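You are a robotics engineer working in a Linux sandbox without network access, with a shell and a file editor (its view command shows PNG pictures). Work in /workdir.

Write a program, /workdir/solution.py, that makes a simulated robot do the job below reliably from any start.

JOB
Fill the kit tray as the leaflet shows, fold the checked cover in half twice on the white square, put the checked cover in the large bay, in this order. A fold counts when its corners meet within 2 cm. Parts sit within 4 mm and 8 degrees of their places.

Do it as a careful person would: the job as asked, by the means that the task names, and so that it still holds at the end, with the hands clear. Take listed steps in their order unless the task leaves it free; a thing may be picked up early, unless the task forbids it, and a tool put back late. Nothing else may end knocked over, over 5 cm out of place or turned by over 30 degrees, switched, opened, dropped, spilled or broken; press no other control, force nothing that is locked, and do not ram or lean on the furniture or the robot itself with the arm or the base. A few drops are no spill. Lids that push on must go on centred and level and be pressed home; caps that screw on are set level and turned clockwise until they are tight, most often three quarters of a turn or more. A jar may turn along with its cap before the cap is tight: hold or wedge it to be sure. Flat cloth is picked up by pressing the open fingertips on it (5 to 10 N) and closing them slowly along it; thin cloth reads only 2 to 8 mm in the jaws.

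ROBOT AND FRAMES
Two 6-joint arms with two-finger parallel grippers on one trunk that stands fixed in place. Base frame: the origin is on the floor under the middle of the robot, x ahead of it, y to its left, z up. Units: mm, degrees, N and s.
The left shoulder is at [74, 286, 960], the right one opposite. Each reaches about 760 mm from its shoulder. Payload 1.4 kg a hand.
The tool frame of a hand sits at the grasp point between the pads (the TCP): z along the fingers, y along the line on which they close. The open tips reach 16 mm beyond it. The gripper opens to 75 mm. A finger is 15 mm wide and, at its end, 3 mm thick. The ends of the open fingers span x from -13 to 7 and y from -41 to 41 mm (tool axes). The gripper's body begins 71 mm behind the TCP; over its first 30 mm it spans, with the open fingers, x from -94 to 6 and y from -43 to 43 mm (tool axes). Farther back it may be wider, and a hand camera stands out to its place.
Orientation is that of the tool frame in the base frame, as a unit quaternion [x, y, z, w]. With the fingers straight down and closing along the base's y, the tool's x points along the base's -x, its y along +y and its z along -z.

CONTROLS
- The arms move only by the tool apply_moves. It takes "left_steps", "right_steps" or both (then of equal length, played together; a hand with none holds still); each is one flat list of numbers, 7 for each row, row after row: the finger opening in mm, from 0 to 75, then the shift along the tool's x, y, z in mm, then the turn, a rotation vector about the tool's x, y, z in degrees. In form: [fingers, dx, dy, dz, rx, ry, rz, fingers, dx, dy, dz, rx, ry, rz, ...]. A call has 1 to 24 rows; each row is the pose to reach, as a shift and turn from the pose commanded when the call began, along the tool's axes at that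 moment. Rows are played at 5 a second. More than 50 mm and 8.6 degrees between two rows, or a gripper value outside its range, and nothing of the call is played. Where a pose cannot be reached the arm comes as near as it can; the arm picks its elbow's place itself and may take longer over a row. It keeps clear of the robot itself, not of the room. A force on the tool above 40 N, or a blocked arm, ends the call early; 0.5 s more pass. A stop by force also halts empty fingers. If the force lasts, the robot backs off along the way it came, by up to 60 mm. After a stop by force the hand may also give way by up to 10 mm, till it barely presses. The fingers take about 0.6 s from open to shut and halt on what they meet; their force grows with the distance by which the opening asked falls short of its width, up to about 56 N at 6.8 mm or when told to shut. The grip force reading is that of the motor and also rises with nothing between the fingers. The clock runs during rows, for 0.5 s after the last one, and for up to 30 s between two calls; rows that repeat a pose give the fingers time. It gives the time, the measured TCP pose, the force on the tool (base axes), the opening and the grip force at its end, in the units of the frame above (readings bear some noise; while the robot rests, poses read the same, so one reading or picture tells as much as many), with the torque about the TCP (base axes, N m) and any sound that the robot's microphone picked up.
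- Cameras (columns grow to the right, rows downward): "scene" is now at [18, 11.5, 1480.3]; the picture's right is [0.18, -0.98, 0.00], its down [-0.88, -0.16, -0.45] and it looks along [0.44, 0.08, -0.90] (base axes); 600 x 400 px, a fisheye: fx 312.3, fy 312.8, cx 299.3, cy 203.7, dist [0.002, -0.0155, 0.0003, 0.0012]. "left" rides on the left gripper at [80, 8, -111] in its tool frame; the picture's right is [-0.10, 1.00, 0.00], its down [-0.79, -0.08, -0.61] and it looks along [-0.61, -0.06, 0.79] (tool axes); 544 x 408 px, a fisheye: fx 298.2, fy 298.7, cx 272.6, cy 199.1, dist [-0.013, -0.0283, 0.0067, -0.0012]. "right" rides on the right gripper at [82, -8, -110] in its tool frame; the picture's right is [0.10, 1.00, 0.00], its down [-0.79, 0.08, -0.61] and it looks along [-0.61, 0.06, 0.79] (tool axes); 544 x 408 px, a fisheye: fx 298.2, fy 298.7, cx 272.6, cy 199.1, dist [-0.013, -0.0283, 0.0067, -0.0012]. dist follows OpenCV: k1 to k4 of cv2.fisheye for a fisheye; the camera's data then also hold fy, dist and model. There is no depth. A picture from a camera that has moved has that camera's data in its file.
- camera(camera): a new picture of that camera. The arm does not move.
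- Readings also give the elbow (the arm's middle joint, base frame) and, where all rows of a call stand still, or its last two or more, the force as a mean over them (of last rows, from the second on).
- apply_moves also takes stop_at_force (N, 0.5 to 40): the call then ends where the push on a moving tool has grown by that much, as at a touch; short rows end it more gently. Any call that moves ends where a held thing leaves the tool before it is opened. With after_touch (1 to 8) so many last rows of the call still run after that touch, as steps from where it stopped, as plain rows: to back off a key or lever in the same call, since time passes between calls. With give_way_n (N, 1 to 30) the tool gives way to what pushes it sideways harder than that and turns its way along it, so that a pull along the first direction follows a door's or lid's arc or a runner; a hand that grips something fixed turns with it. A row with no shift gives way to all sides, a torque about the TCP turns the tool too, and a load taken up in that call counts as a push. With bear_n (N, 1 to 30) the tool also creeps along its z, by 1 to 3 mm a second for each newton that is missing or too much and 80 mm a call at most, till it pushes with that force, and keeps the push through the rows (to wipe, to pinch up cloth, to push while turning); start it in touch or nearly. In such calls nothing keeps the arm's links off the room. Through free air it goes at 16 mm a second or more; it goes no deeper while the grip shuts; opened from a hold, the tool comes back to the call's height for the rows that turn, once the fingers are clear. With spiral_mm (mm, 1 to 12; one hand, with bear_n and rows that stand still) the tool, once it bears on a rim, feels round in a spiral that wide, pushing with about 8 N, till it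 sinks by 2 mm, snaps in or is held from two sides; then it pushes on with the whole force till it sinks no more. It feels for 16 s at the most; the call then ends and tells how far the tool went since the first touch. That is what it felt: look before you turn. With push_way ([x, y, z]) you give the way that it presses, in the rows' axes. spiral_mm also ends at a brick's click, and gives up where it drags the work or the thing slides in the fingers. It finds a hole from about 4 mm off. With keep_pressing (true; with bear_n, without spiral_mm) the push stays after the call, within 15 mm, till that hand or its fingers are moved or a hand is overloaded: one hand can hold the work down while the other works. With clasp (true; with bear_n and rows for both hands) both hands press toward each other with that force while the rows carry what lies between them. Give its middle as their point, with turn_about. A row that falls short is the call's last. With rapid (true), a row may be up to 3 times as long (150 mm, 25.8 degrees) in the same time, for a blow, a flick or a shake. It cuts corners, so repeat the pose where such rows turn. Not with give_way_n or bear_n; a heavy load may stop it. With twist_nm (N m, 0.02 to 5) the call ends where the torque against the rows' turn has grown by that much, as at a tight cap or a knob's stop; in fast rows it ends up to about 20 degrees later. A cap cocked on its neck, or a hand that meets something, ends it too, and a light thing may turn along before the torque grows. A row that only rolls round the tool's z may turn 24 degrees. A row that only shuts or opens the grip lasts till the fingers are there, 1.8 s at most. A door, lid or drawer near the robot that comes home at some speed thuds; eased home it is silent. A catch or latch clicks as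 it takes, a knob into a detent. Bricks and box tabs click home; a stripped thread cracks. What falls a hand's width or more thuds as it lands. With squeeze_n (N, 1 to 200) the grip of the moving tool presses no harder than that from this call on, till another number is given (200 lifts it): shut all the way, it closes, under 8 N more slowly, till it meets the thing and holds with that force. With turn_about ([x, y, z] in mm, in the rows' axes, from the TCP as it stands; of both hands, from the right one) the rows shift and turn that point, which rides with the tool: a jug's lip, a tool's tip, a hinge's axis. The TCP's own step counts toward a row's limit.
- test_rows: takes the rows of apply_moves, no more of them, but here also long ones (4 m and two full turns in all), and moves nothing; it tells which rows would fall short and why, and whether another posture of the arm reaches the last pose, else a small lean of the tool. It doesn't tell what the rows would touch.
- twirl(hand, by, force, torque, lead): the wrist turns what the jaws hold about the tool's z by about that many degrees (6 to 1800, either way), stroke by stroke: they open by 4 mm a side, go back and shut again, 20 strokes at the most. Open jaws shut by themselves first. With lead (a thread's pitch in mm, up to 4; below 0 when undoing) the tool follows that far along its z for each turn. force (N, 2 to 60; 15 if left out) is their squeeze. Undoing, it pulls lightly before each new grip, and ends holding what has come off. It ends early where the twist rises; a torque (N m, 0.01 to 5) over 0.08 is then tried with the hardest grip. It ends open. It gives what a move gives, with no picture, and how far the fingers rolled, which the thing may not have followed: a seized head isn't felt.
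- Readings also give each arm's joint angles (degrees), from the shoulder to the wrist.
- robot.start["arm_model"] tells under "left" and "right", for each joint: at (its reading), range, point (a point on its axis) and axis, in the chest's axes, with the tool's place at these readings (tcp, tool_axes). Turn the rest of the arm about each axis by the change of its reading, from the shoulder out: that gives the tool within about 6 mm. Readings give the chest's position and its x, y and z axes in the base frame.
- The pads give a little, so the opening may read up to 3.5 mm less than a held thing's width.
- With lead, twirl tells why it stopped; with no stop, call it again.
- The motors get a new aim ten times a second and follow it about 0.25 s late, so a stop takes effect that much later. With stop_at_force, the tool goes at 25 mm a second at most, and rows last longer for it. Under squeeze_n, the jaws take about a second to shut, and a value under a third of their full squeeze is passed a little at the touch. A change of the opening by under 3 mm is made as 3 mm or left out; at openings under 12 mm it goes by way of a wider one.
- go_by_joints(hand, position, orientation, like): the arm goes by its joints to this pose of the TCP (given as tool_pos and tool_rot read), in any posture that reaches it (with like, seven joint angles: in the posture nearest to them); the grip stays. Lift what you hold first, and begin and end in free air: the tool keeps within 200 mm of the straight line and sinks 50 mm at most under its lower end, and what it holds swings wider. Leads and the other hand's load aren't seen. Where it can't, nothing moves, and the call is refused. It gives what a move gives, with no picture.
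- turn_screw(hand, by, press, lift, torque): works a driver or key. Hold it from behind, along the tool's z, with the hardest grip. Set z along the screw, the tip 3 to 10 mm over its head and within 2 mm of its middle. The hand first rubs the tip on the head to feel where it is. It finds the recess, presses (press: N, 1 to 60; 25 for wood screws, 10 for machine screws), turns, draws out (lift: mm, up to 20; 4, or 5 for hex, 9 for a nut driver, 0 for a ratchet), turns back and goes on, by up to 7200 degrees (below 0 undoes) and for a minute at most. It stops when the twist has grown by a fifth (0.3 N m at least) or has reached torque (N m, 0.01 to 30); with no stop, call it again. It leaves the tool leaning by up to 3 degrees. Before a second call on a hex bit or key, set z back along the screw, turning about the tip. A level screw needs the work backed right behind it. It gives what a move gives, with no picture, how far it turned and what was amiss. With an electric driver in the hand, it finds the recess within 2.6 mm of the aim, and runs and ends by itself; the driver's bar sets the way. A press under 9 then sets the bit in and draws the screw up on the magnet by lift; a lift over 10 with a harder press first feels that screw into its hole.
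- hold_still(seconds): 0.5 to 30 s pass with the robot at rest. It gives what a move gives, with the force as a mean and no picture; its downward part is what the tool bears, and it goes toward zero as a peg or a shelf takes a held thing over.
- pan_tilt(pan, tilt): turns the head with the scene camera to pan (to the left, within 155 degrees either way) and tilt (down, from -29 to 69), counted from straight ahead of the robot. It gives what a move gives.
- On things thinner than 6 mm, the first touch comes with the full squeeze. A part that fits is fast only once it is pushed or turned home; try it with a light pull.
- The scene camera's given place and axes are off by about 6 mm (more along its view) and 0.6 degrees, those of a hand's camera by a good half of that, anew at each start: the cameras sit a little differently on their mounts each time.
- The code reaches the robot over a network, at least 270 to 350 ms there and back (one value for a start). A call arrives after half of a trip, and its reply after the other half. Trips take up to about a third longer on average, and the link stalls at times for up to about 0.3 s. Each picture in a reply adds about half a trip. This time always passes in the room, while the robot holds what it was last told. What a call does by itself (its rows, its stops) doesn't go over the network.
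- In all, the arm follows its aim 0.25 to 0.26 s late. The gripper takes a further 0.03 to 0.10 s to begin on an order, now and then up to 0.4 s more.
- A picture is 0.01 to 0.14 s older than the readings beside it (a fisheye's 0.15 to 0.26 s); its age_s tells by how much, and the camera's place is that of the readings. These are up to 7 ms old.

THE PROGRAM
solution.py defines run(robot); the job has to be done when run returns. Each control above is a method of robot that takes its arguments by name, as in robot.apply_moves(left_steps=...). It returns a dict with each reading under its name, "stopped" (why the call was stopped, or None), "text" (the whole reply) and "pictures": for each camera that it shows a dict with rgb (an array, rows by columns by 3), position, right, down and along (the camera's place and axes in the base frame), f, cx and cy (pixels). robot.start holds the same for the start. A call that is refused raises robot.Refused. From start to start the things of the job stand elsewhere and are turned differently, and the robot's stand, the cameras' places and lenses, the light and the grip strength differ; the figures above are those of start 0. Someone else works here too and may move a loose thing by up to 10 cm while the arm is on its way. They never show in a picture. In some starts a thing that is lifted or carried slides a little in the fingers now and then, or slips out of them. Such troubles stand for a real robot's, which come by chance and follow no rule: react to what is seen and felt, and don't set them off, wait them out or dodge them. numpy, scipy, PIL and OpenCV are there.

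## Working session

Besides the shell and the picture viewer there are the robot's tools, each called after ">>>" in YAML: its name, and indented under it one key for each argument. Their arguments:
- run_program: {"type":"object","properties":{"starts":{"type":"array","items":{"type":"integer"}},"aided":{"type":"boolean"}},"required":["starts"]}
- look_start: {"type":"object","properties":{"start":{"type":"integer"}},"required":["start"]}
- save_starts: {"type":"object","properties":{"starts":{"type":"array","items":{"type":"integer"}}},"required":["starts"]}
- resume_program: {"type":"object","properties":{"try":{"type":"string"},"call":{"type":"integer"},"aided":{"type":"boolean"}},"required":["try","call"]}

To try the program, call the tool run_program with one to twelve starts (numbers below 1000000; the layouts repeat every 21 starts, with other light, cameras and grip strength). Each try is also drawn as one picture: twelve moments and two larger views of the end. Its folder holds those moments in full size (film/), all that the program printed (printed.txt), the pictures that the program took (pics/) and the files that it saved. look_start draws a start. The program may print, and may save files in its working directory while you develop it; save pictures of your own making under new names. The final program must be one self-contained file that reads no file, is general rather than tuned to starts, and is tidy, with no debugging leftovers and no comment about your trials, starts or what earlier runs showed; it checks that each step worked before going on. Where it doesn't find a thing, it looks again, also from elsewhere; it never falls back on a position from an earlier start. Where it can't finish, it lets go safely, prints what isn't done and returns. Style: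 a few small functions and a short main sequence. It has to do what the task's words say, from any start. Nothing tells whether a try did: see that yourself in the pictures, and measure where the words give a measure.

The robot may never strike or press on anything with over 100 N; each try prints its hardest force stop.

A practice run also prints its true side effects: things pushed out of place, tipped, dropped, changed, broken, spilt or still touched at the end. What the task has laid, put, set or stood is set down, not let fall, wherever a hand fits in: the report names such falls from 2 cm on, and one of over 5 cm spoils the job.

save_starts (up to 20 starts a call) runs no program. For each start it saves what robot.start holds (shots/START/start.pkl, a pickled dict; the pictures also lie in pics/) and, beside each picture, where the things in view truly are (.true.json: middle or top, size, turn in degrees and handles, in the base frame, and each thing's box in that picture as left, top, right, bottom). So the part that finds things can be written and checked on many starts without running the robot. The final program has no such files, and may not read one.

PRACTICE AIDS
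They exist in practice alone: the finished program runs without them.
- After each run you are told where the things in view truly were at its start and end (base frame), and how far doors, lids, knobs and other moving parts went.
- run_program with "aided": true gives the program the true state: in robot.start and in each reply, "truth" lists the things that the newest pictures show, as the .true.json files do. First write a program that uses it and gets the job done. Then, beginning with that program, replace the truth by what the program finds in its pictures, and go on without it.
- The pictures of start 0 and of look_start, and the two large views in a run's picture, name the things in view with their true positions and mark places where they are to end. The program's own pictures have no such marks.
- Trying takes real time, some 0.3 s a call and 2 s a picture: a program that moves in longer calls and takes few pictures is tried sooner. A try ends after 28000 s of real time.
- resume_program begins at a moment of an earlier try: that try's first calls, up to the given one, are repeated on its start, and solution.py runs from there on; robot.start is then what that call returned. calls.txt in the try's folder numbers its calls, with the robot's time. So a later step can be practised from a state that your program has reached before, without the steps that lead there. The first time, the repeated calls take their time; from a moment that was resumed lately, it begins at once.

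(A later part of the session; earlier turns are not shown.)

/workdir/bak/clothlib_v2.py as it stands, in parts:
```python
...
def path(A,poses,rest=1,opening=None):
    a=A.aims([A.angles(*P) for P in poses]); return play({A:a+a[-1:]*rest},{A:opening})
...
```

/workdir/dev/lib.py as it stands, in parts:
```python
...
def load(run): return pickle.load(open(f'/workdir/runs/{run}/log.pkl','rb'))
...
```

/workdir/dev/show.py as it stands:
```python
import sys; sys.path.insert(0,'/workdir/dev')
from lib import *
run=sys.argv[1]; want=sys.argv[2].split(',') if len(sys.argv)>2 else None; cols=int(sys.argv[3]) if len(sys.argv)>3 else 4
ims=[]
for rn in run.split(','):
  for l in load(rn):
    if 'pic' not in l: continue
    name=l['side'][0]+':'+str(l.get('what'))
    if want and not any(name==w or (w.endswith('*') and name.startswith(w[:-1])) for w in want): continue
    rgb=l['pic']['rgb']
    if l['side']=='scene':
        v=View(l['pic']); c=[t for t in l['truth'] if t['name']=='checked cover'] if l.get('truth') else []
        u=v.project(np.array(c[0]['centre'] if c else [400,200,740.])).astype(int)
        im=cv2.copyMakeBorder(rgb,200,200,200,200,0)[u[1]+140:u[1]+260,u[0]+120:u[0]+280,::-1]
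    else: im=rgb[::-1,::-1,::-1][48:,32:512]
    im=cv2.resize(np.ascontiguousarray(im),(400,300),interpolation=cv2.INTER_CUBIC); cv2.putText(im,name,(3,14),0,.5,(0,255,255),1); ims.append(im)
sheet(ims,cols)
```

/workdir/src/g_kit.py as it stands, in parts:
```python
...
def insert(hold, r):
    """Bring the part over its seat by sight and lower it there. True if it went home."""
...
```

View /workdir/m.png

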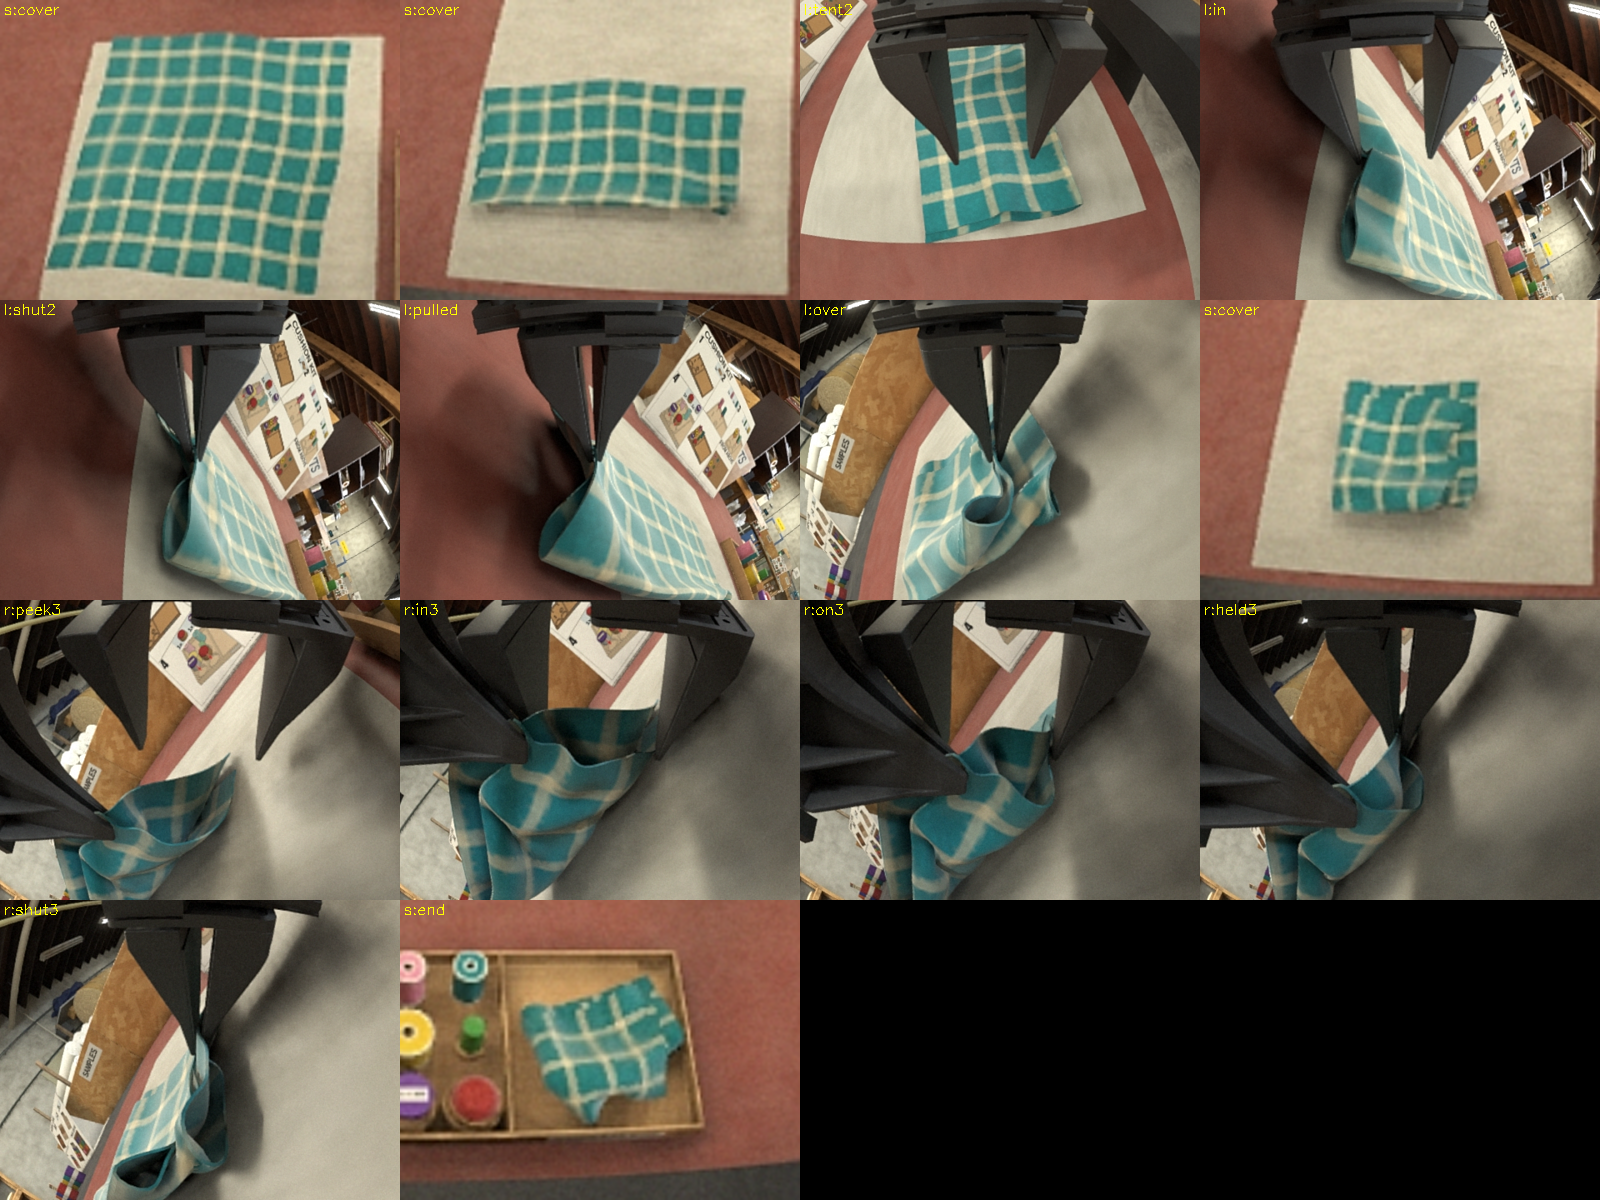

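```bash
cd /workdir; for f in cloth3 cloth4 cloth5 g1 g2 g3 g4 g5 g6; do echo "== $f"; cut -c1-210 exp/$f.py | head -22; done | head -150
```

```text
== cloth3
def run(robot):
  try:
    robot=Spy(robot)
    bench,arms,r,T,x=setup(robot,true_frame=True); L,R=arms['left'],arms['right']
    sx,sy=tlist(r,'white square')[0]['top'][:2]
    th,sl,sr={140:(40,25,10),190:(20,45,25)}[round(sy)]
    k=corners(robot,'start'); k[:,2]=TABLE
    ml,mr=(k[0]+k[3])/2,(k[1]+k[2])/2; v=unit(ml-mr); yaw=heading(v)
    u,w=about(2,th)[:,0],about(2,th)[:,1]; C=at((sx-15,sy-10)); gap=norm(ml-mr)/2-12
    res=plan_holds({A:laying(p,C-70*u+d*w,-u,150) for A,p,d in((L,ml-12*v,gap),(R,mr+12*v,-gap))},[yaw,yaw]+[90+th]*3); print(desc(res,yaw))
    k=do_lay(robot,res[1],'1'); print('miss',norm(k[0]-k[3]),norm(k[1]-k[2])); k[:,2]=TABLE
    a,b=(k[0]+k[3])/2,(k[1]+k[2])/2; v=unit(a-b); u=np.cross(v,UP); far=(a+b)/2; near=far-u*140
    gl,gr=far-15*u,near+12*u; gap=norm(gl-gr); mid=(gl+gr)/2
    plan={A:fixed(A,laying(p,p+70*v,v,150),[heading(u)]*5,s,t) for A,p,s,t in((L,gl,sl,-22),(R,gr,sr,40))}
    print('gaps',[round(gap_between(L.balls(L.angles(*a)),R.balls(R.angles(*b)))) for a,b in zip(plan[L],plan[R])])
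    k=do_lay(robot,plan,'2'); print('miss',norm(k[:,None]-k).max())
  finally: save()
== cloth4
def run(robot):
  try:
    robot=Spy(robot)
    bench,arms,r,T,x=setup(robot); L,R=arms['left'],arms['right']
    cover=Cover(bench.look(),bench.square); plan=plan_first_fold(bench,cover)
    if not plan:
        TAG[0]='0'; drag(bench,cover); cover=Cover(bench.look(),bench.square); truth(robot,'0done'); plan=plan_first_fold(bench,cover)
    TAG[0]='1'; out=plan[2]; print(desc(plan),'th',round(heading(out)),end=''); lay(plan[1])
    cover=Cover(bench.look(),bench.square); k,c=truth(robot,'1done'); B=np.array([-out,np.cross(UP,-out)])
    print('  => 1',((k[0]-k[3])@B.T).round(),((k[1]-k[2])@B.T).round(),cover.sides.round())
    far,near=crease(cover,out); plan=plan_second_fold(bench,far,near); way=plan[2]
    TAG[0]='2'; print(desc(plan),'way',round(heading(way)),'w',round(norm(far-near)),end=''); lay(plan[1])
    cover=Cover(bench.look(),bench.square); k,c=truth(robot,'2done'); report(k,way,c)
    plan=plan_stowing(bench,cover,out-way); TAG[0]='3'; print(desc(plan),end=''); lay(plan[1])
    bench.look(); k,c=truth(robot,'3done'); report(k,np.array([1.,0,0]),c)
  finally: save()
== cloth5
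def run(robot):
  try:
    robot=Spy(robot)
    bench,arms,r,T,x=setup(robot); L,R=arms['left'],arms['right']
    cover=Cover(bench.look(),bench.square); save_state(robot,bench,'flat',T=T)
    a,b,c,d=max((np.roll(cover.corners,k,0) for k in range(4)),key=lambda k:(k[1]-k[0])[0])
    ahead=unit(b-a+c-d); ridge,middle=np.cross(UP,ahead),cover.corners.mean(0)+ahead
    grips={A:cover.crossing(middle,s*ridge)-14*s*ridge for A,s in((L,1),(R,-1))}; span=norm(grips[L]-grips[R])
    out=np.array([1.,0,0]); m=at(bench.square)+[-45,-10,0]
    plan=plan_holds({A:laying(grips[A],m+[-68,s*span/2,0],-out,150) for A,s in((L,1),(R,-1))},[heading(ridge)]*2+[90]*3,dict(left=(0,),right=(0,)))
    TAG[0]='1'; print(desc(plan),end=''); lay(plan[1])
    cover=Cover(bench.look(),bench.square); k,c=truth(robot,'1done'); B=np.array([-out,np.cross(UP,-out)])
    print('  => 1',((k[0]-k[3])@B.T).round(),((k[1]-k[2])@B.T).round(),cover.sides.round())
    save_state(robot,bench,'strip',T=T)
  finally: save()
== g1
def run(robot):
  try:
    robot=Spy(robot); bench,ex=load_state(robot,'022_start1','strip'); L,R=bench.arms; X=np.array([1.,0,0]); Y=np.array([0,1.,0])
    for tag,dy,w,off,roll in (('a',120,40,12,4),('b',40,40,12,8),('c',-40,30,8,6),('d',-120,30,8,10)):
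        cover=Cover(bench.look(),bench.square)
        probe2(L,dipped(L,cover.crossing(cover.middle+dy*Y,X)-off*X+UP,90 if dy>0 else -90,X,roll),tag,opening=w,force=9)
    bench.look(); k,c=truth(robot,'end'); print(k[0]-k[3],k[1]-k[2])
  finally: save()
== g2
ARCS=dict(mid=[(0,0),(0.04,25),(0.15,62),(0.3,95),(0.5,110),(0.7,92),(0.85,58),(0.95,28),(1,12)],
 high=[(0,0),(0.02,35),(0.07,68),(0.15,95),(0.3,122),(0.5,133),(0.7,120),(0.85,90),(0.95,50),(1,14)],
 low=[(0,0),(0.04,25),(0.15,50),(0.5,60),(0.85,50),(0.95,28),(1,12)])
VAR=[dict(roll=65,short=38),dict(arc='high',d=70,roll=40,short=38),dict(kind=2,w=50,short=30),dict(w=28,roll=65,short=32),dict(arc='low',roll=65,short=38),dict(d=50,roll=65,short=38)]
def run(robot):
  try:
    V=dict(kind=1,d=70,w=40,roll=0,arc='mid',by=.35,short=25); n=variant(); V.update(VAR[n]); print(VAR[n],end='')
    robot=Spy(robot); bench,ex=load_state(robot,'022_start1','strip'); L,R=bench.arms; X=np.array([1.,0,0]); Y=np.array([0,1.,0])
    k0,c=truth(robot,'before'); cover=Cover(bench.look(),bench.square); ol,o_r,tl,tr=ends(cover,X); way=unit(ol-o_r); inn=np.cross(way,UP); inn*=-np.sign(inn@X)
    edge=cover.crossing(o_r+V['d']*inn+40*way,-way); yaw=heading(inn)+180; e=ol+V['d']*inn-V['short']*way; TAG[0]='2'
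    if V['kind']==1:
        g=edge+(V['w']/2-6)*way; pinch({L:dipped(L,g+UP,yaw,-way,2)},opening=V['w'])
        rot=lambda t: turn(np.cross(UP,way)*V['roll']*min(1,t/V['by']))@facing(yaw)
    else:
        g=edge+12*way; pinch({L:tip_pose(g,facing(yaw-90,-24))},opening=V['w'])
        rot=lambda t: facing(yaw-90,-24+74*min(1,t/.7))
    prof=np.array(ARCS[V['arc']]); P=lambda t: lean_pose(L,g+(e-g)*t+UP*np.interp(t,*prof.T),rot(t))
    for a,b,tag in((0,.3,'a'),(.3,.6,'b'),(.6,1,'c')):
        path(L,[P(t) for t in np.linspace(a,b,13)[1:]]); handshot(L,tag)
    p,r=L.pose(); path(L,[(p+UP*h+way*s,r) for h,s in((0,0),(2,4),(5,10),(10,20),(25,35),(50,40),(90,40))],opening=[L.width+6,L.width+14,L.width+20])
    bench.look(); k,c=truth(robot,'2done'); print('\n=>',stack(k,way,c),'was',(k0[3]-k0[0])[:2].round(),(k0[2]-k0[1])[:2].round(),'moved',(k[0]-k0[0])[:2].round()); save_state(robot,bench,'folded',way=way)
  finally: save()
== g3
VAR=[[dict(),dict(end=-1,s=0,gap=-2),dict(),dict(end=-1)],
     [dict(w=56,s=26),dict(end=-1,s=0,gap=3,w=56),dict(w=56,s=26),dict(end=-1,w=56,s=26)]]
def run(robot):
  try:
    robot=Spy(robot); bench,ex=load_state(robot,'022_start1','strip'); L,R=bench.arms; X=np.array([1.,0,0])
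    for i,V in enumerate(VAR[variant()]):
        V=dict(V); print(V,end=''); end=V.pop('end',1); ks=[1,2] if end>0 else [0,3]
        cover=Cover(bench.look(),bench.square); k0,c=truth(robot,'%dbefore'%i); ol,o_r,tl,tr=ends(cover,X)
        if end<0: ol,o_r=o_r,ol
        way=unit(ol-o_r); inn=np.cross(way,UP); inn*=-np.sign(inn@X)
        edge=cover.crossing(o_r+60*inn+40*way,-way); yaw=heading(inn)+180; TAG[0]=str(i); print((k0[ks[1]]-k0[ks[0]])[:2].round().astype(int).tolist(),end='')
        g=shove(L,edge,way,facing(yaw),**V); r=L.pose()[1]
        up=[lean_pose(L,g+UP*z+way*s,r) for s,z in((0,5),(1,15),(3,30),(10,50),(20,70),(35,90),(55,110))]
        path(L,up); handshot(L,'lift'); k,c=truth(robot,'x'); print(' lifted',(k[ks]-k0[ks]).round().astype(int).tolist(),L.width)
        path(L,up[-2::-1]); p,r=L.pose(); path(L,[lean_to(L,(p+UP*h-way*s,r)) for h,s in((0,0),(0,8),(2,16),(8,25),(25,30),(60,30),(90,30))],opening=[L.width+8,L.width+20,L.width+36,L.width+44])
    bench.look(); truth(robot,'9before')
  finally: save()
== g4
VAR=[[(100,60,40,15),(100,60,40,28),(0,60,70,7),(0,60,70,15),(-90,60,70,28),(-90,60,55,3),(100,25,55,7),(0,25,55,20),(-90,25,30,20),(50,100,55,7),(-50,100,55,20)]]
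def run(robot):
  try:
    robot=Spy(robot); bench,ex=load_state(robot,'022_start1','strip'); L,R=bench.arms; X=np.array([1.,0,0]); Y=np.array([0,1.,0])
    cover=Cover(bench.look(),bench.square); k0,c=truth(robot,'0before')
    for i,(dy,d,w,f) in enumerate(VAR[variant()]):
        TAG[0]='%x'%i; spot=cover.crossing(cover.middle+dy*Y,X)-d*X+2*UP; p,r=tip_pose(spot,facing(0))
        L.travel(L.angles(p+30*UP,r),opening=w); L.settle(p+6*UP,r,1.5,2); aim=pressed(L,(p,r),f); shut(L,aim); handshot(L,'pinch'); wd=L.width; off=L.pose()[0]-p
        reopen(L,aim,w); L.move(p+30*UP,r); k,c=truth(robot,'x')
        print((dy,d,w,f),wd,off.round().astype(int).tolist(),(k-k0)[:,:2].round().astype(int).tolist(),c['top_z']-740)
    bench.look(); truth(robot,'9before')
  finally: save()
== g5
VAR=[[dict(final=f,w=w,gap=g,f=n) for f,w,g,n in ((6,52,-7,7),(4,52,-7,7),(4,52,-7,7),(6,52,-7,7),(0,52,-7,7),(0,52,-7,7))],
 [dict(final=f,w=w,gap=g,f=n) for f,w,g,n in ((0,64,-7,7),(0,64,-7,7),(4,64,-7,7),(4,64,-7,7),(0,64,-7,3),(0,64,-7,3))]]
def run(robot):
  try:
    robot=Spy(robot); bench,ex=load_state(robot,'022_start1','strip'); L,R=bench.arms; X=np.array([1.,0,0])
    for i,V in enumerate(VAR[variant()]):
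        print(list(V.values()),end=''); end=1-2*(i%2); ks=[1,2] if end>0 else [0,3]
        cover=Cover(bench.look(),bench.square); k0,c=truth(robot,'%dbefore'%i); ol,o_r,tl,tr=ends(cover,X)
        if end<0: ol,o_r=o_r,ol
        way=unit(ol-o_r); inn=np.cross(way,UP); inn*=-np.sign(inn@X)
        edge=cover.crossing(o_r+60*inn+40*way,-way); yaw=heading(inn)+180; TAG[0]=str(i); print((k0[ks[1]]-k0[ks[0]])[:2].round().astype(int).tolist(),end='')
        w=V['w']; g=edge+way*(w/2-V['gap']); p,r=tip_pose(g+2*UP,facing(yaw))
        L.travel(L.angles(p+40*UP,r),opening=w); _carry({L:(p+12*UP,r)},15); L.settle(p+6*UP,r,1.5,2); aim=pressed(L,(p,r),V['f']); shut_to(L,aim,V['final']); handshot(L,'pinch')
        print(' w',L.width,L.reply['left_grip_force'],end='')
        up=[lean_pose(L,g+UP*z+way*s,r) for s,z in((0,5),(1,15),(3,30),(10,50),(20,70),(35,90),(50,110))]
        path(L,up); handshot(L,'lift'); k,c=truth(robot,'x'); print(' lifted',(k[ks]-k0[ks]).round().astype(int).tolist(),L.width)
        path(L,up[-2::-1]); p,r=L.pose(); path(L,[lean_to(L,(p+UP*h-way*s,r)) for h,s in((-2,0),(-3,6),(-3,12),(-3,18),(-3,24),(0,30),(25,30),(60,30),(90,30))],opening=[L.width+4,L.width+14,L.width+26,L.width+3
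    bench.look(); truth(robot,'9before')
  finally: save()
== g6
VAR=[(dict(step=40,roll=35),dict()),(dict(h=6,roll=35),dict(depth=55)),(dict(h=6,step=40,roll=35,d=80),dict(depth=36)),(dict(mid=44,mid2=44,h=8,roll=35,step=40),dict())]
def run(robot):
  try:
    a,b=VAR[variant()]; print(a,b)
    robot=Spy(robot); bench,ex=load_state(robot,'022_start1','strip')
    way=fold2(robot,bench,**a); save_state(robot,bench,'folded',way=way); stow(robot,bench,way,**b)
  finally: save()
```

```bash
cd /workdir; for d in runs/0[2-7]*; do echo "$(basename $d): $(tr '\n' ' ' < $d/printed.txt | cut -c1-330)"; done | sed -n '1,200p' | cut -c1-300 | awk 'NR%1==0' | head -90
```

```text
020_start0: tray [ 8.   5.1 -0. ] square [5.9 2.2] 0.0 right True [-0.2  0.1  0.5  2.7 -0.6 -1.  17.   1.8  0.1  0.1 -0.6  0.5  0.6  0.7  0.6  0.1 -0.3  0.1] left True [ 0.7 -0.1 -0.2 -0.3 -1.6 -4.  -1.1 -2.4  1.8 -0.  -0.4  0.7  0.6  0.5  0.7 -0.3  0.   0.1] start [[339, 331, 1], [270, 37, 2], [564
020_start1: tray [ 9.8  7.4 -0.1] square [7.9 4.7] -0.1 right True [ 0.6 -0.2  0.2  3.3 -1.6 -1.7 17.5 -0.9 -0.9  0.2 -0.4  0.5  0.6  0.7  0.6 -0.1 -0.4  0.1] left True [  0.9  -0.   -1.   -2.5  -2.7   1.5 -13.7   3.4   2.   -0.   -0.1   0.7   0.6   0.5   0.7   0.   -0.   -0. ] start [[303, 347, 1],
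021_start0: 8:l-104/0,r+75/0 th 40  pinch [(2.2, [-1, 0, 0]), (2.2, [-1, 1, -1])] end [2.2, 2.2]   => 1 [ 1. -7.] [-2. -5.] [149. 313.] 7:l+40/-24,r+40/39 way -50 w 146  pinch [(2.5, [2, -1, 1]), (1.9, [0, 1, 0])] end [2.5, 1.9]   => 2 [[-59, -170], [32, -139], [-24, 21]] max 195 top 44.0 open 0.38 
021_start14: 13:l-64/-14,r+91/0 th 40  pinch [(2.3, [0, -1, 2]), (2.6, [-1, 0, -2])] end [2.3, 2.3]   => 1 [ 14. -12.] [  0. -11.] [160. 311.] 9:l+40/-24,r+64/39 way 130 w 156  pinch [(2.0, [2, -1, 0]), (0.0, [2, 5, -1])] end [2.0, 0.0]   => 2 [[28, 27], [-272, 0], [-274, -7]] max 303 top 18.0 open 
021_start16: 10:l-78/-14,r+101/0 th 40## 65 run>lay>pinch>pinch>play stopped in row 4 (right hand): the held thing left the tool; the commanded pose is now the []   pinch [(2.4, [-2, -1, 1]), (2.1, [-2, 0, -1])] end [2.4, 1.9] ## 78 run>lay>let_go>let_go>play  ['left hand out of reach, approached as
021_start2: 21:l-75/-14,r+104/20 th 40  pinch [(2.4, [1, -1, 0]), (2.4, [-1, 2, -3])] end [2.6, 2.4]   => 1 [ 24. -17.] [ 16. -18.] [152. 315.] 11:l+62/-24,r+62/39 way 128 w 147  pinch [(1.9, [2, -2, 0]), (0.0, [3, 0, -2])] end [1.9, 0.0]   => 2 [[34, 45], [-269, 43], [-260, 9]] max 303 top 24.0 ope
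022_start1: state flat at call 54 1:l+91/0,r+91/12## 66 run>lay>pinch>pinch>play stopped in row 8 (right hand): the held thing left the tool; the commanded pose is now the []   pinch [(2.2, [0, -2, 1]), (1.9, [1, 1, -2])] end [2.2, 1.9]   => 1 [-1. -5.] [-1. -5.] [148. 309.] state strip at call 85 
022_start9: state flat at call 51 1:l+93/0,r+93/0## 64 run>lay>pinch>pinch>play stopped in row 7 (right hand): the held thing left the tool; the commanded pose is now the []   pinch [(2.2, [0, -3, 2]), (2.2, [0, 2, 0])] end [2.2, 2.2]   => 1 [-5.  9.] [58.  9.] [160. 303.] state strip at call 84 
023_start1: a  pinch [(2.2, [-2, -1, 2])] end 2.2 b## 22 run>probe>pinch>pinch>play stopped in row 7 (left hand): the held thing left the tool; the commanded pose is now the  []   pinch [(2.2, [-4, 1, 2])] end 2.2 c  pinch [(2.2, [-2, 3, 1])] end 2.2 [-14.   9.  -2.] [ 2. -2. -2.] d  pinch [(7.4, [-
024_start1:   pinch [(4.8, [1, -6, 2])] end [4.8]   => 2 [[-9, 0], [-20, 12], [-16, 10]] max 24 top 36.0 open 0.26 
025_start1: a  pinch [(9.6, [1, -1, 1])] level -0.0 end 3.3 b  pinch [(2.2, [7, -2, 0])] level -1.5 end 2.2 c  pinch [(1.9, [2, -2, 0])] level 0.4 end 1.9 d  pinch [(1.1, [4, 0, -1])] level 0.7 end 0.0 [-17.  25.  -7.] [-26. -20.   0.] 
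026_start1: {'roll': 65}## 8 <module>>run>pinch>pinch>play stopped in row 4 (left hand): the held thing left the tool; the commanded pose is now the  []   pinch [(4.1, [-2, 4, 0])] ## 17 _run_code><module>>run>path>play  ['left hand out of reach, approached as far as the arm can: row 5 (row 5: joint
027_start1: {'roll': 65, 'short': 38}  pinch [(2.2, [-2, 4, 1])] ## 17 _run_code><module>>run>path>play  ['far as the arm can: row 6 (row 6: joint 4 at its end (1 is at the shoulder); short by 18.0 mm and 0.0 degrees)']  => [[-7, 0], [2, -10], [-149, 30]] max 157 top 39 open 0.32 was [-1. -5.] [-1. 
028_start1: {} [-1, -5, 1] scoop w 2.6 [1, -2, 0] [1, -7, 2] lean 24 lifted [[-12, 2, 0], [-10, 72, 105]] 2.6 ## 14 _run_code><module>>run>path>play  ['far as the arm can: row 5 (row 5: joint 4 at its end (1 is at the shoulder); short by 10.0 mm and 0.0 degrees)'] {'pin': 0, 'w': 60} [12, 58, 1] sco
029_start1: {}[-1, -5] shoved 22/31 w 2.2 [2, 0, 2] [4, -9, 1] lifted [[2, -3, 0], [-20, 52, 106]] 2.2 {'end': -1, 's': 0, 'gap': -2}[9, -19] w 3.0 [-1, 0, 1] [-2, 0, 1] lifted [[-1, -84, 112], [-11, -49, 124]] 3.0 {}[-7, -3] shoved 22/31 w 8.9 [-1, 1, 2] [0, -4, 1] lifted [[-10, 94, 115], [-5, 90, 
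030_start1: (100, 60, 40, 15) 3.0 [2, -1, 0] [[11, -17], [0, 12], [2, 17], [2, -3]] 18.0 (100, 60, 40, 28) 2.2 [-1, 0, -4] [[10, -12], [-2, 17], [0, 20], [-5, 4]] 20.0 (0, 60, 70, 7) 3.7 [0, -2, 0] [[8, -8], [4, 32], [6, 37], [0, -3]] 30.0 (0, 60, 70, 15) 3.3 [1, -2, -1] [[8, -14], [4, 46], [3, 46],
031_start1: [6, 52, -7, 7][-1, -5] w 10.4 34.7 lifted [[-10, -16, 0], [-5, 74, 93]] 10.4 [4, 52, -7, 7][2, -10] w 4.4 3.8 lifted [[-10, -6, -1], [-1, -17, 21]] 3.7 [4, 52, -7, 7][-3, 5] w 4.4 1.7 lifted [[-10, 83, 120], [-9, 76, 118]] 4.4 [6, 52, -7, 7][1, -18] w 7.0 13.3 lifted [[-6, -13, 16], [-19
032_start1: [0, 64, -7, 7][-1, -5] w 3.0 35.0 lifted [[-6, 67, 77], [-6, 75, 92]] 3.0 [0, 64, -7, 7][4, -13] w 4.1 48.5 lifted [[-14, -70, 103], [-9, -59, 112]] 3.0 [4, 64, -7, 7][1, 13] w 3.3 52.6 lifted [[-11, 72, 82], [-18, 57, 103]] 4.4 [4, 64, -7, 7][-3, -10] w 4.4 6.1 lifted [[-26, -67, 121], 
033_start1: {} w 3.3 [0, -2, 0] hang [[61, -2, 19], [56, -9, 23], [73, -15, 48], [72, -4, 48]] 3.3 laid [[-25, 11], [-38, 17], [-6, -6]] max 42 top 50 open 0.26 => [[-24, 11], [-38, 17], [-6, -6]] max 42 top 28 open 0.29 state folded at call 22 
034_start1: {} [303. 303.] 15.0: 53 [20, 19] 37 [34, 33] 20 [52, 43] 17 [59, 39] 3 [70, 38]  {'f': 22} [269. 303.] 29.0: 53 [18, 19] 49 [24, 25] 21 [55, 57] 12 [64, 63] 3 [70, 68]  Traceback (most recent call last):   File "<frozen runpy>", line 203, in _run_module_as_main   File "<frozen runpy>", l
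035_start1: {'f': 22} w 7.8 [-2, -1, 0]3.7 laid [[-22, 7], [-47, 22], [-5, -14]] max 55 top 52 open 0.26 => [[-22, 7], [-47, 22], [-5, -14]] max 55 top 27 open 0.28 state folded at call 21 
036_start1: {'f': 28, 'w': 60} w 10.4 [-5, 1, -5]3.3 laid [[-24, -7], [-32, 26], [-5, -6]] max 42 top 36 open 0.25 => [[-22, -3], [-32, 26], [-5, -7]] max 43 top 27 open 0.28 state folded at call 22 
037_start1: {'f': 15} w 3.3 [0, -1, 0]3.3 laid [[-28, 13], [-43, 22], [-6, -6]] max 48 top 53 open 0.27 => [[-27, 13], [-42, 22], [-6, -6]] max 47 top 28 open 0.29 state folded at call 22 
038_start1: {'f': 22, 'w': 50} w 10.4 [-1, 0, -1]9.6 laid [[-80, 61], [-83, 60], [-176, 48]] max 183 top 55 open 0.27 => [[-74, 67], [-78, 62], [-175, 49]] max 182 top 44 open 0.28 state folded at call 21 
039_start1: {'mode': 'snap'} mid 36.6 [38, 36] shut 3.3 [76, 64] hang 3.3 => [[-4, -19], [-26, 4], [-10, -4]] max 33 top 43 open 0.25 state folded at call 22 
040_start1: {'mode': 'free', 'h': 5} mid 37.7 [38, 37] up 37.0 [35, 34] shut 2.6 [61, 38] hang 2.6 => [[-22, -2], [-61, 1], [-47, -10]] max 61 top 39 open 0.29 state folded at call 25 
041_start1: {'mode': 'twice', 'h': 14} mid 38.5 [38, 37] open 73.6 [38, 37] mid2 38.1 [75, 74] up 38.5 [75, 74] shut 3.3 [77, 74] hang 3.3 => [[-12, 0], [-25, 2], [-15, -7]] max 25 top 32 open 0.28 state folded at call 34 
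042_start1: {'bias': 5} {} off -13.9 shut 8.5 [70, 70] [33, -37, -37, 33] hang [1, 29, 30, 2] => [[-29, 21], [-24, 45], [-5, -6]] max 55 top 45 open 0.28 state folded at call 27  clamp w 3.7 [-2, -2, -5] [-2, -15, -5] hang 3.7 [1, 93, 77, 1] laid [[-119, 35], [-89, 33], [-27, -83]] max 150 top 53 op
043_start1: {'w2': 60, 'mid2': 0, 'bias': 3} {'depth': 55} off -11.9 shut 7.0 [94, 71] [35, -36, -56, 39] hang [13, 32, 35, 18] => [[-12, -2], [-27, 18], [-10, -8]] max 33 top 42 open 0.23 state folded at call 24  clamp w 7.0 [-2, 1, -3] [-2, -6, 0] hang 5.9 [88, 107, 94, 88] laid [[-14, 3], [-10, -
044_start1: {'step': 40, 'roll': 35} {} off 0.5=3.0 shut 3.0 [64, 61] [23, -38, -40, 24] hang [1, 9, 23, 17] => [[-14, -5], [-78, 0], [-75, -9]] max 78 top 30 open 0.28 state folded at call 30  clamp w 7.8 [-12, -3, -7] [-10, -11, -5]>7.8=4.1 hang 3.3 [45, 72, 53, 53] => [[-19, 3], [-15, -7], [-15, 
045_start1: {'h': 6, 'roll': 35} {'depth': 55} off 0.5>7.4=3.3 shut 3.3 [80, 70] [25, -45, -49, 31] hang [1, 21, 37, 29] => [[18, -26], [-12, 5], [-2, -3]] max 43 top 26 open 0.27 state folded at call 31  clamp w 6.3 [-2, 1, -5] [2, -8, -4]>6.3>6.7>5.5=7.0 hang 7.0 [61, 77, 79, 85] => [[16, -5], [3,
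046_start1: {'h': 6, 'step': 40, 'roll': 35, 'd': 80} {'depth': 36} off 0.5=3.7 shut 3.7 [74, 69] [29, -41, -44, 31] hang [16, 27, 33, 36] => [[-11, 3], [-28, 20], [-27, 24]] max 36 top 32 open 0.28 state folded at call 28  clamp w 3.0 [-1, -1, -4] [-1, -16, -4]=3.0 hang 3.0 [3, 51, 52, 2] => [[-89,
047_start1: {'mid': 44, 'mid2': 44, 'h': 8, 'roll': 35, 'step': 40} {} off 0.5=3.0 shut 3.0 [66, 62] [25, -37, -40, 26] hang [1, 16, 21, 23] => [[-20, 4], [-46, 5], [-39, 3]] max 46 top 31 open 0.29 state folded at call 28  clamp w 3.7 [-2, 2, -5] [0, -10, -4]=3.7 hang 3.3 [43, 70, 72, 79] => [[-26,
048_start1: {'last': False}  c0[166 164 y1 w74] g0[149 149 y0 w36] c1[149 149 y1 w74] g1[134 134 y0 w37] up[137 135 y0 w37]=3.0 shut[144 130 y0 w3] hang [16, 42, 48, 51] => [[-20, 7], [-34, -15], [-35, -7]] max 37 top 37 open 0.30 state folded at call 37 
049_start1: {}  c0[166 164 y1 w74] g0[148 149 y1 w37] c1[151 149 y1 w74] g1[135 133 y0 w37] up[136 136 y-0 w37]=3.0 shut[142 130 y0 w3] hang [17, 38, 56, 50] => [[-13, -14], [-54, 10], [-42, 1]] max 55 top 39 open 0.27 state folded at call 37 
050_start1:   0 45 (74, 74) c[159 157 y1 w74] flat A(156 147) B(151 152)=3.0 shut A(130 92) B(122 93)  8 45 (74, 74) c[176 125 y1 w74] flat A(173 114) B(161 104)=3.3 shut A(105 95) B(92 83)  16 45 (74, 74) c[181 125 y2 w74] flat A(181 113) B(177 103)=4.8 shut A(92 116) B(91 104)  0 45 (50, 74, 62) c
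051_start1: {'bias': 7}  c[166 164 y1 w74]=3.0 shut A(121 116) B(112 121) hang [35, 52, 49, 37] => [[-14, -5], [-19, 9], [-4, -7]] max 23 top 30 open 0.27 state folded at call 34 
052_start1: {'bias': 14}  c[166 166 y1 w74]=3.0 shut A(113 124) B(106 124) hang [27, 44, 43, 32] => [[-11, -21], [-23, 13], [-8, -2]] max 37 top 30 open 0.26 state folded at call 35 
053_start1: {'bias': 4, 'ws': ((48, 32), (74, 38), (60, 38))}  c[166 166 y1 w48]=2.2 shut A(124 113) B(109 114) hang [14, 53, 45, 45] => [[-36, -17], [-39, 5], [-37, 2]] max 40 top 33 open 0.30 state folded at call 41 
054_start1: {'sense': -1, 'to': -60}  c[166 166 y1 w74]=3.3 shut A(114 97) B(113 99) hang [36, 51, 60, 63] => [[24, 9], [15, 24], [19, 27]] max 33 top 29 open 0.28 state folded at call 33 
055_start1: [ -6.3  35.1 114.4  33.4   2.7 -84.5] tent [[-13.   6.   1.]  [-14.  -0.   3.]] [ 27.4  70.7  65.1  85.1 -48.1 -46.5] 4.574658038382495 ## 13 run>tent>travel>follow>play  ['r as the arm can: row 18 (row 18: joint 4 at its end (1 is at the shoulder); short by 10.0 mm and 4.0 degrees)'] w 
056_start1: {'d': 70} {} tent [[-16.0, 5.0], [-17.0, -0.0]] w 3.0 3.0 [[-5, 5], [-20, 27], [-18, 27]] max 42 |  => [[-3, 5], [-13, 25], [-11, 24]] max 28 top 27 open 0.28 state folded at call 38 
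057_start1: {'d': 70} {'top': 38} tent [[-14.0, 5.0], [-14.0, -0.0]] w 2.2 2.2 [[-7, 4], [-23, 38], [-21, 37]] max 58 |  => [[-2, 0], [-13, 29], [-12, 28]] max 32 top 31 open 0.28 state folded at call 39 
058_start1: {} [[-3, 5], [-12, 25], [-10, 24]] max 28 [-29.9  45.4  94.   43.3   2.6 -61.8] tent [[2.0, 2.0], [5.0, 3.0], [3.0, 3.0], [2.0, 3.0]] [ 33.4  55.1  95.  -12.6  45.  -47.1] 2.7042289235736234 w 4.4 hang 4.1 [[-4, 7], [-13, 20], [-16, 13]] max 24 [[-1, 6], [-22, 7], [-19, -44]] max 54 => [
059_start1: state flat at call 53 fold1 True 0.7 [[0, 5], [-2, 5]] [[-17, 302], [-19, 302]] [148.5 307.8] 0.89 [-79, 25, 0] state strip at call 77  tilt 12  shut2 1.5 corners-tip [[53, 31, -8], [56, 25, -2]]  pulled 1.5 corners-tip [[72, 22, -12], [57, 25, 5]] goal-k [[-54, 16], [-62, 12]]   over 1.
059_start2: state flat at call 53 fold1 True 1.7 [[3, 3], [-4, 2]] [[-4, 303], [-11, 302]] [147.4 304.5] 0.88 [-18, -5, 0] state strip at call 75  tilt 24  shut2 1.9 corners-tip [[61, 34, -13], [61, 30, -4]]  pulled 1.9 corners-tip [[72, 29, -14], [62, 30, 2]] goal-k [[-61, 19], [-67, 17]]   over 1.
059_start6: state flat at call 52 fold1 True 0.7 [[3, 1], [-6, 0]] [[-8, 303], [-17, 302]] [150.5 302.5] 0.89 [-79, 26, 0] state strip at call 74  tilt 8  shut2 2.5 corners-tip [[50, 27, 4], [56, 28, 5]]  pulled 2.5 corners-tip [[49, 25, 10], [56, 26, 11]] goal-k [[-56, 18], [-64, 14]]   over 2.5 co
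059_start9: state flat at call 52 fold1 True 0.4 [[2, 3], [-3, 3]] [[-6, 303], [-11, 303]] [149.  308.1] 0.90 [-71, 25, 0] state strip at call 75  tilt 20  shut2 2.0 corners-tip [[47, 29, -9], [59, 26, 3]]  pulled 2.0 corners-tip [[60, 26, -10], [61, 25, 9]] goal-k [[-56, 20], [-62, 17]]   over 2.0 
060_start9: {} g 37.8 [-21, -20] [-1, 1, 1] up 37.4 [-3, -2] [3, -2, 9] free 37.4 [-3, -2] [3, -1, 57] mouth 74.3 [-3, -2] [-1, 82, 39] 
061_start9: {'gather': 50} g 22.3 [-26, -22] [1, 1, 1] up 21.8 [-14, -14] [2, -1, 10] free 24.8 [-14, -13] [2, -1, 57] mouth 73.4 [-14, -13] [0, 83, 40] 
062_start9: {'gather': 36, 'twice': 1} g 37.6 [-21, -19] [-1, -1, 1] up 37.3 [-3, -2] [3, -1, 10] g 37.4 [-23, -21] [-1, 1, 1] up 37.3 [-7, -6] [1, -2, 10] free 37.3 [-7, -5] [2, -1, 57] mouth 74.3 [-7, -5] [-1, 82, 40] 
063_start9: {'gather': 50, 'force': 16.0, 'd': 70} g 22.7 [-32, -28] [-3, 1, 1] up 25.0 [-25, -23] [3, -1, 11] free 25.0 [-24, -22] [2, -1, 57] mouth 74.0 [-24, -22] [-2, 85, 40] 
064_start9: {'d': 62, 'amount': 34} g 40.0 [-24, -23] [-7, 0, 2] free 40.1 [-6, -5] [-6, -2, 56] mouth 74.2 [-6, -5] [-1, 81, 39] 
065_start9: {'d': 72, 'amount': 40, 'force': 16.0} g 33.3 [-32, -37] [-15, -1, 2] free 33.3 [-25, -31] [-12, -2, 56] mouth 74.0 [-25, -31] [0, 83, 40] 
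066_start9: {'d': 72, 'amount': 42, 'force': 16.0, 'pin': 0.4} g 32.2 [-29, -27] [-8, 0, 1] free 31.9 [-22, -21] [-5, -1, 57] mouth 74.5 [-22, -21] [-1, 83, 42] 
067_start1: {} [[-8, -4], [38, 207], [0, 1]] max 216 top 31 open 0.38 corner err [5, 4, -11] swing -65 cost 0.0 2.2 fetched 2.2 [[-9, -4], [-4, 4], [0, 2]] max 19 [17, -17, 8] => True [[-8, -4], [-8, 12], [1, 2]] max 28 top 28 open 0.28 [155.4 163.1] 0.87 state folded at call 20 
068_start9: {} [[-7, -3], [54, 171], [-1, -6]] max 185 top 30 open 0.37 corner err [-4, 0, -9] swing -59 cost 0.0 2.3 fetched 2.3 [[-7, -3], [4, 0], [0, -6]] max 21 [25, -22, 9] => True [[-7, -3], [7, 12], [0, -5]] max 24 top 33 open 0.28 [152.9 156.3] 0.88 state folded at call 21 
069_start2: {} [[-7, -2], [58, 146], [-2, -5]] max 162 top 30 open 0.35 corner err [-7, -11, -7] swing -49 cost 0.0 2.4 fetched 2.4 [[-7, -3], [6, 4], [3, 0]] max 20 [36, -16, 6] => True [[-7, -3], [20, 21], [4, 0]] max 37 top 29 open 0.29 [154.7 155.9] 0.87 state folded at call 21 
070_start9: {'d': 76, 'amount': 22, 'force': 14.0, 'start': 66.0} g 41.8 [-19, -19] [-9, 0, 1] mouth 73.6 [-15, -14] [0, 83, 41] 
071_start9: {'d': 76, 'amount': 26, 'force': 14.0, 'pin': 0} g 48.1 [-14, -13] [3, -2, 1] mouth 74.2 [-10, -9] [0, 84, 41] 
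072_start1: {'d': 76, 'amount': 22, 'force': 14.0, 'start': 66.0} g 44.0 [-19, -19] [-8, 0, 1] ## 11 run>tent_test>travel>follow>play  ['r as the arm can: row 15 (row 15: joint 6 at its end (1 is at the shoulder); short by 21.0 mm and 3.0 degrees)'] mouth 74.0 [-9, -9] [9, 92, 100] 
073_start9: {}  tilt 20 in [5, 4, 6]  shut2 4.0 corners-tip [[47, 32, -16], [51, 25, -14]]  pulled 2.5 corners-tip [[43, 30, -28], [48, 25, -23]] goal-k [[-74, 17], [-77, 19]]   over 2.3 corners-tip [[57, -8, 26], [62, -20, 3], [71, -15, -14], [75, -18, -13]] => True [[-4, 3], [-9, 1], [-2, -2]] max
074_start1: {}  tilt 12 in [4, 7, 5]  shut2 2.6 corners-tip [[65, 33, -4], [69, 28, -7]]  pulled 2.6 corners-tip [[67, 29, 2], [71, 27, 0]] goal-k [[-73, 13], [-76, 16]]   over 2.6 corners-tip [[67, -15, -6], [72, -14, -8], [74, -15, -13], [76, -18, -12]] => True [[-2, 3], [-2, 6], [-2, 5]] max 7 to
075_start2: {}  tilt 20 in [3, 8, 6]  shut2 2.4 corners-tip [[76, 35, -9], [76, 32, -9]]  pulled 2.4 corners-tip [[76, 33, -12], [77, 31, -11]] goal-k [[-76, 18], [-81, 19]]   over 2.4 corners-tip [[80, -21, -4], [80, -20, -10], [78, -18, -13], [82, -20, -12]] => True [[-4, 2], [0, -1], [0, 0]] max 
079_start9: {}   g3 [[-3, 3], [-7, 2], [0, -2]] max 8  tent3 [[-4, 3], [-7, 1], [0, -2]] max 8 in [8, -1, 5]  shut3 4.0 corners-tip [[69, -18, -9], [69, -23, -11], [57, -18, -9], [59, -21, -8]] tilt 4  hang3 4.0 corners-tip [[66, -17, 15], [58, -33, 12], [46, -31, 5], [49, -30, 13]]  laid3 4.0 corne
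```

```bash
cd /workdir; cat > dev/f2.py <<'E'
import sys; sys.path.insert(0,'dev')
from lib import *
for run in sys.argv[1].split(','):
    print(run)
    for e in load(run):
        c=[t for t in e.get('truth') or [] if t['name']=='checked cover']
        if c and e['what'] in sys.argv[2].split(',') and 'pose' in e:
            p,r=e['pose']; tip=p+15.5*r[:,2]; k=np.array(c[0]['own_corners']); print(' ',e['what'],e['width'],'tip',tip.round(),'corners-tip',(k-tip).round().astype(int).tolist(),{a:np.round(b) for a,b in e.get('kw',{}).items() if a in('tilt','goal','mouth')})
E
python3 dev/f2.py 128_start7,073_start9,074_start1 tent2,in,shut2,pulled,over; python3 - <<'E'
import pickle
for r,n in (('128_start7','strip'),('073_start9','folded')):
    S=pickle.load(open(f'/workdir/runs/{r}/state_{n}.pkl','rb')); print(S['bench']['tray']-S['extra']['T'])
E
rm -f m.png; python3 dev/show.py 073_start9,074_start1,075_start2 'l:tent2,l:shut2,l:over,s:2done' 4
```

```text
128_start7
  tent2 42.7 tip [351. 387. 824.] corners-tip [[63, 36, -82], [70, -267, -83], [79, -273, -82], [62, 28, -81]] {'tilt': np.int64(16), 'mouth': array([352., 404., 740.])}
  in 39.6 tip [353. 378. 761.] corners-tip [[53, 42, -20], [68, -258, -20], [77, -264, -19], [57, 34, -19]] {}
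  shut2 2.2 tip [353. 385. 757.] corners-tip [[51, 36, -15], [68, -265, -16], [77, -271, -15], [46, 26, -14]] {}
  pulled 2.2 tip [353. 467. 772.] corners-tip [[58, 29, -20], [59, -272, -31], [68, -275, -30], [52, 23, -19]] {'goal': array([338., 209., 754.])}
  over 2.2 tip [338. 208. 755.] corners-tip [[52, -13, -5], [77, -17, -14], [86, -20, -13], [47, -12, -11]] {}
073_start9
  tent2 40.3 tip [347. 284. 826.] corners-tip [[61, 44, -84], [87, -258, -85], [90, -261, -84], [60, 40, -83]] {'tilt': np.int64(20), 'mouth': array([339., 303., 740.])}
  in 40.3 tip [345. 279. 761.] corners-tip [[58, 44, -20], [89, -254, -20], [92, -257, -19], [60, 39, -18]] {}
  shut2 4.0 tip [343. 286. 757.] corners-tip [[45, 38, -16], [91, -261, -16], [94, -264, -15], [49, 31, -14]] {}
  pulled 2.5 tip [340. 361. 771.] corners-tip [[41, 37, -28], [91, -262, -30], [94, -264, -29], [46, 32, -23]] {'goal': array([359., 110., 740.])}
  over 2.3 tip [361. 107. 755.] corners-tip [[55, -1, 26], [69, -8, -14], [73, -11, -13], [60, -13, 3]] {}
074_start1
  tent2 42.5 tip [349. 351. 826.] corners-tip [[51, 26, -85], [82, -275, -85], [84, -279, -84], [50, 20, -83]] {'tilt': np.int64(12), 'mouth': array([339., 369., 740.])}
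  in 39.2 tip [344. 347. 760.] corners-tip [[55, 29, -17], [87, -271, -19], [89, -275, -18], [56, 24, -16]] {}
  shut2 2.6 tip [343. 352. 756.] corners-tip [[55, 23, -4], [88, -276, -15], [90, -280, -14], [59, 18, -7]] {}
  pulled 2.6 tip [336. 425. 768.] corners-tip [[58, 20, 2], [94, -275, -27], [97, -278, -26], [62, 18, 0]] {'goal': array([367., 173., 740.])}
  over 2.6 tip [365. 171. 754.] corners-tip [[58, -25, -6], [65, -25, -13], [67, -28, -12], [63, -24, -8]] {}
[ 4.99436378 -2.39418757  0.31538467]
[ 1.85074511 -6.8599038   0.06896594]
```

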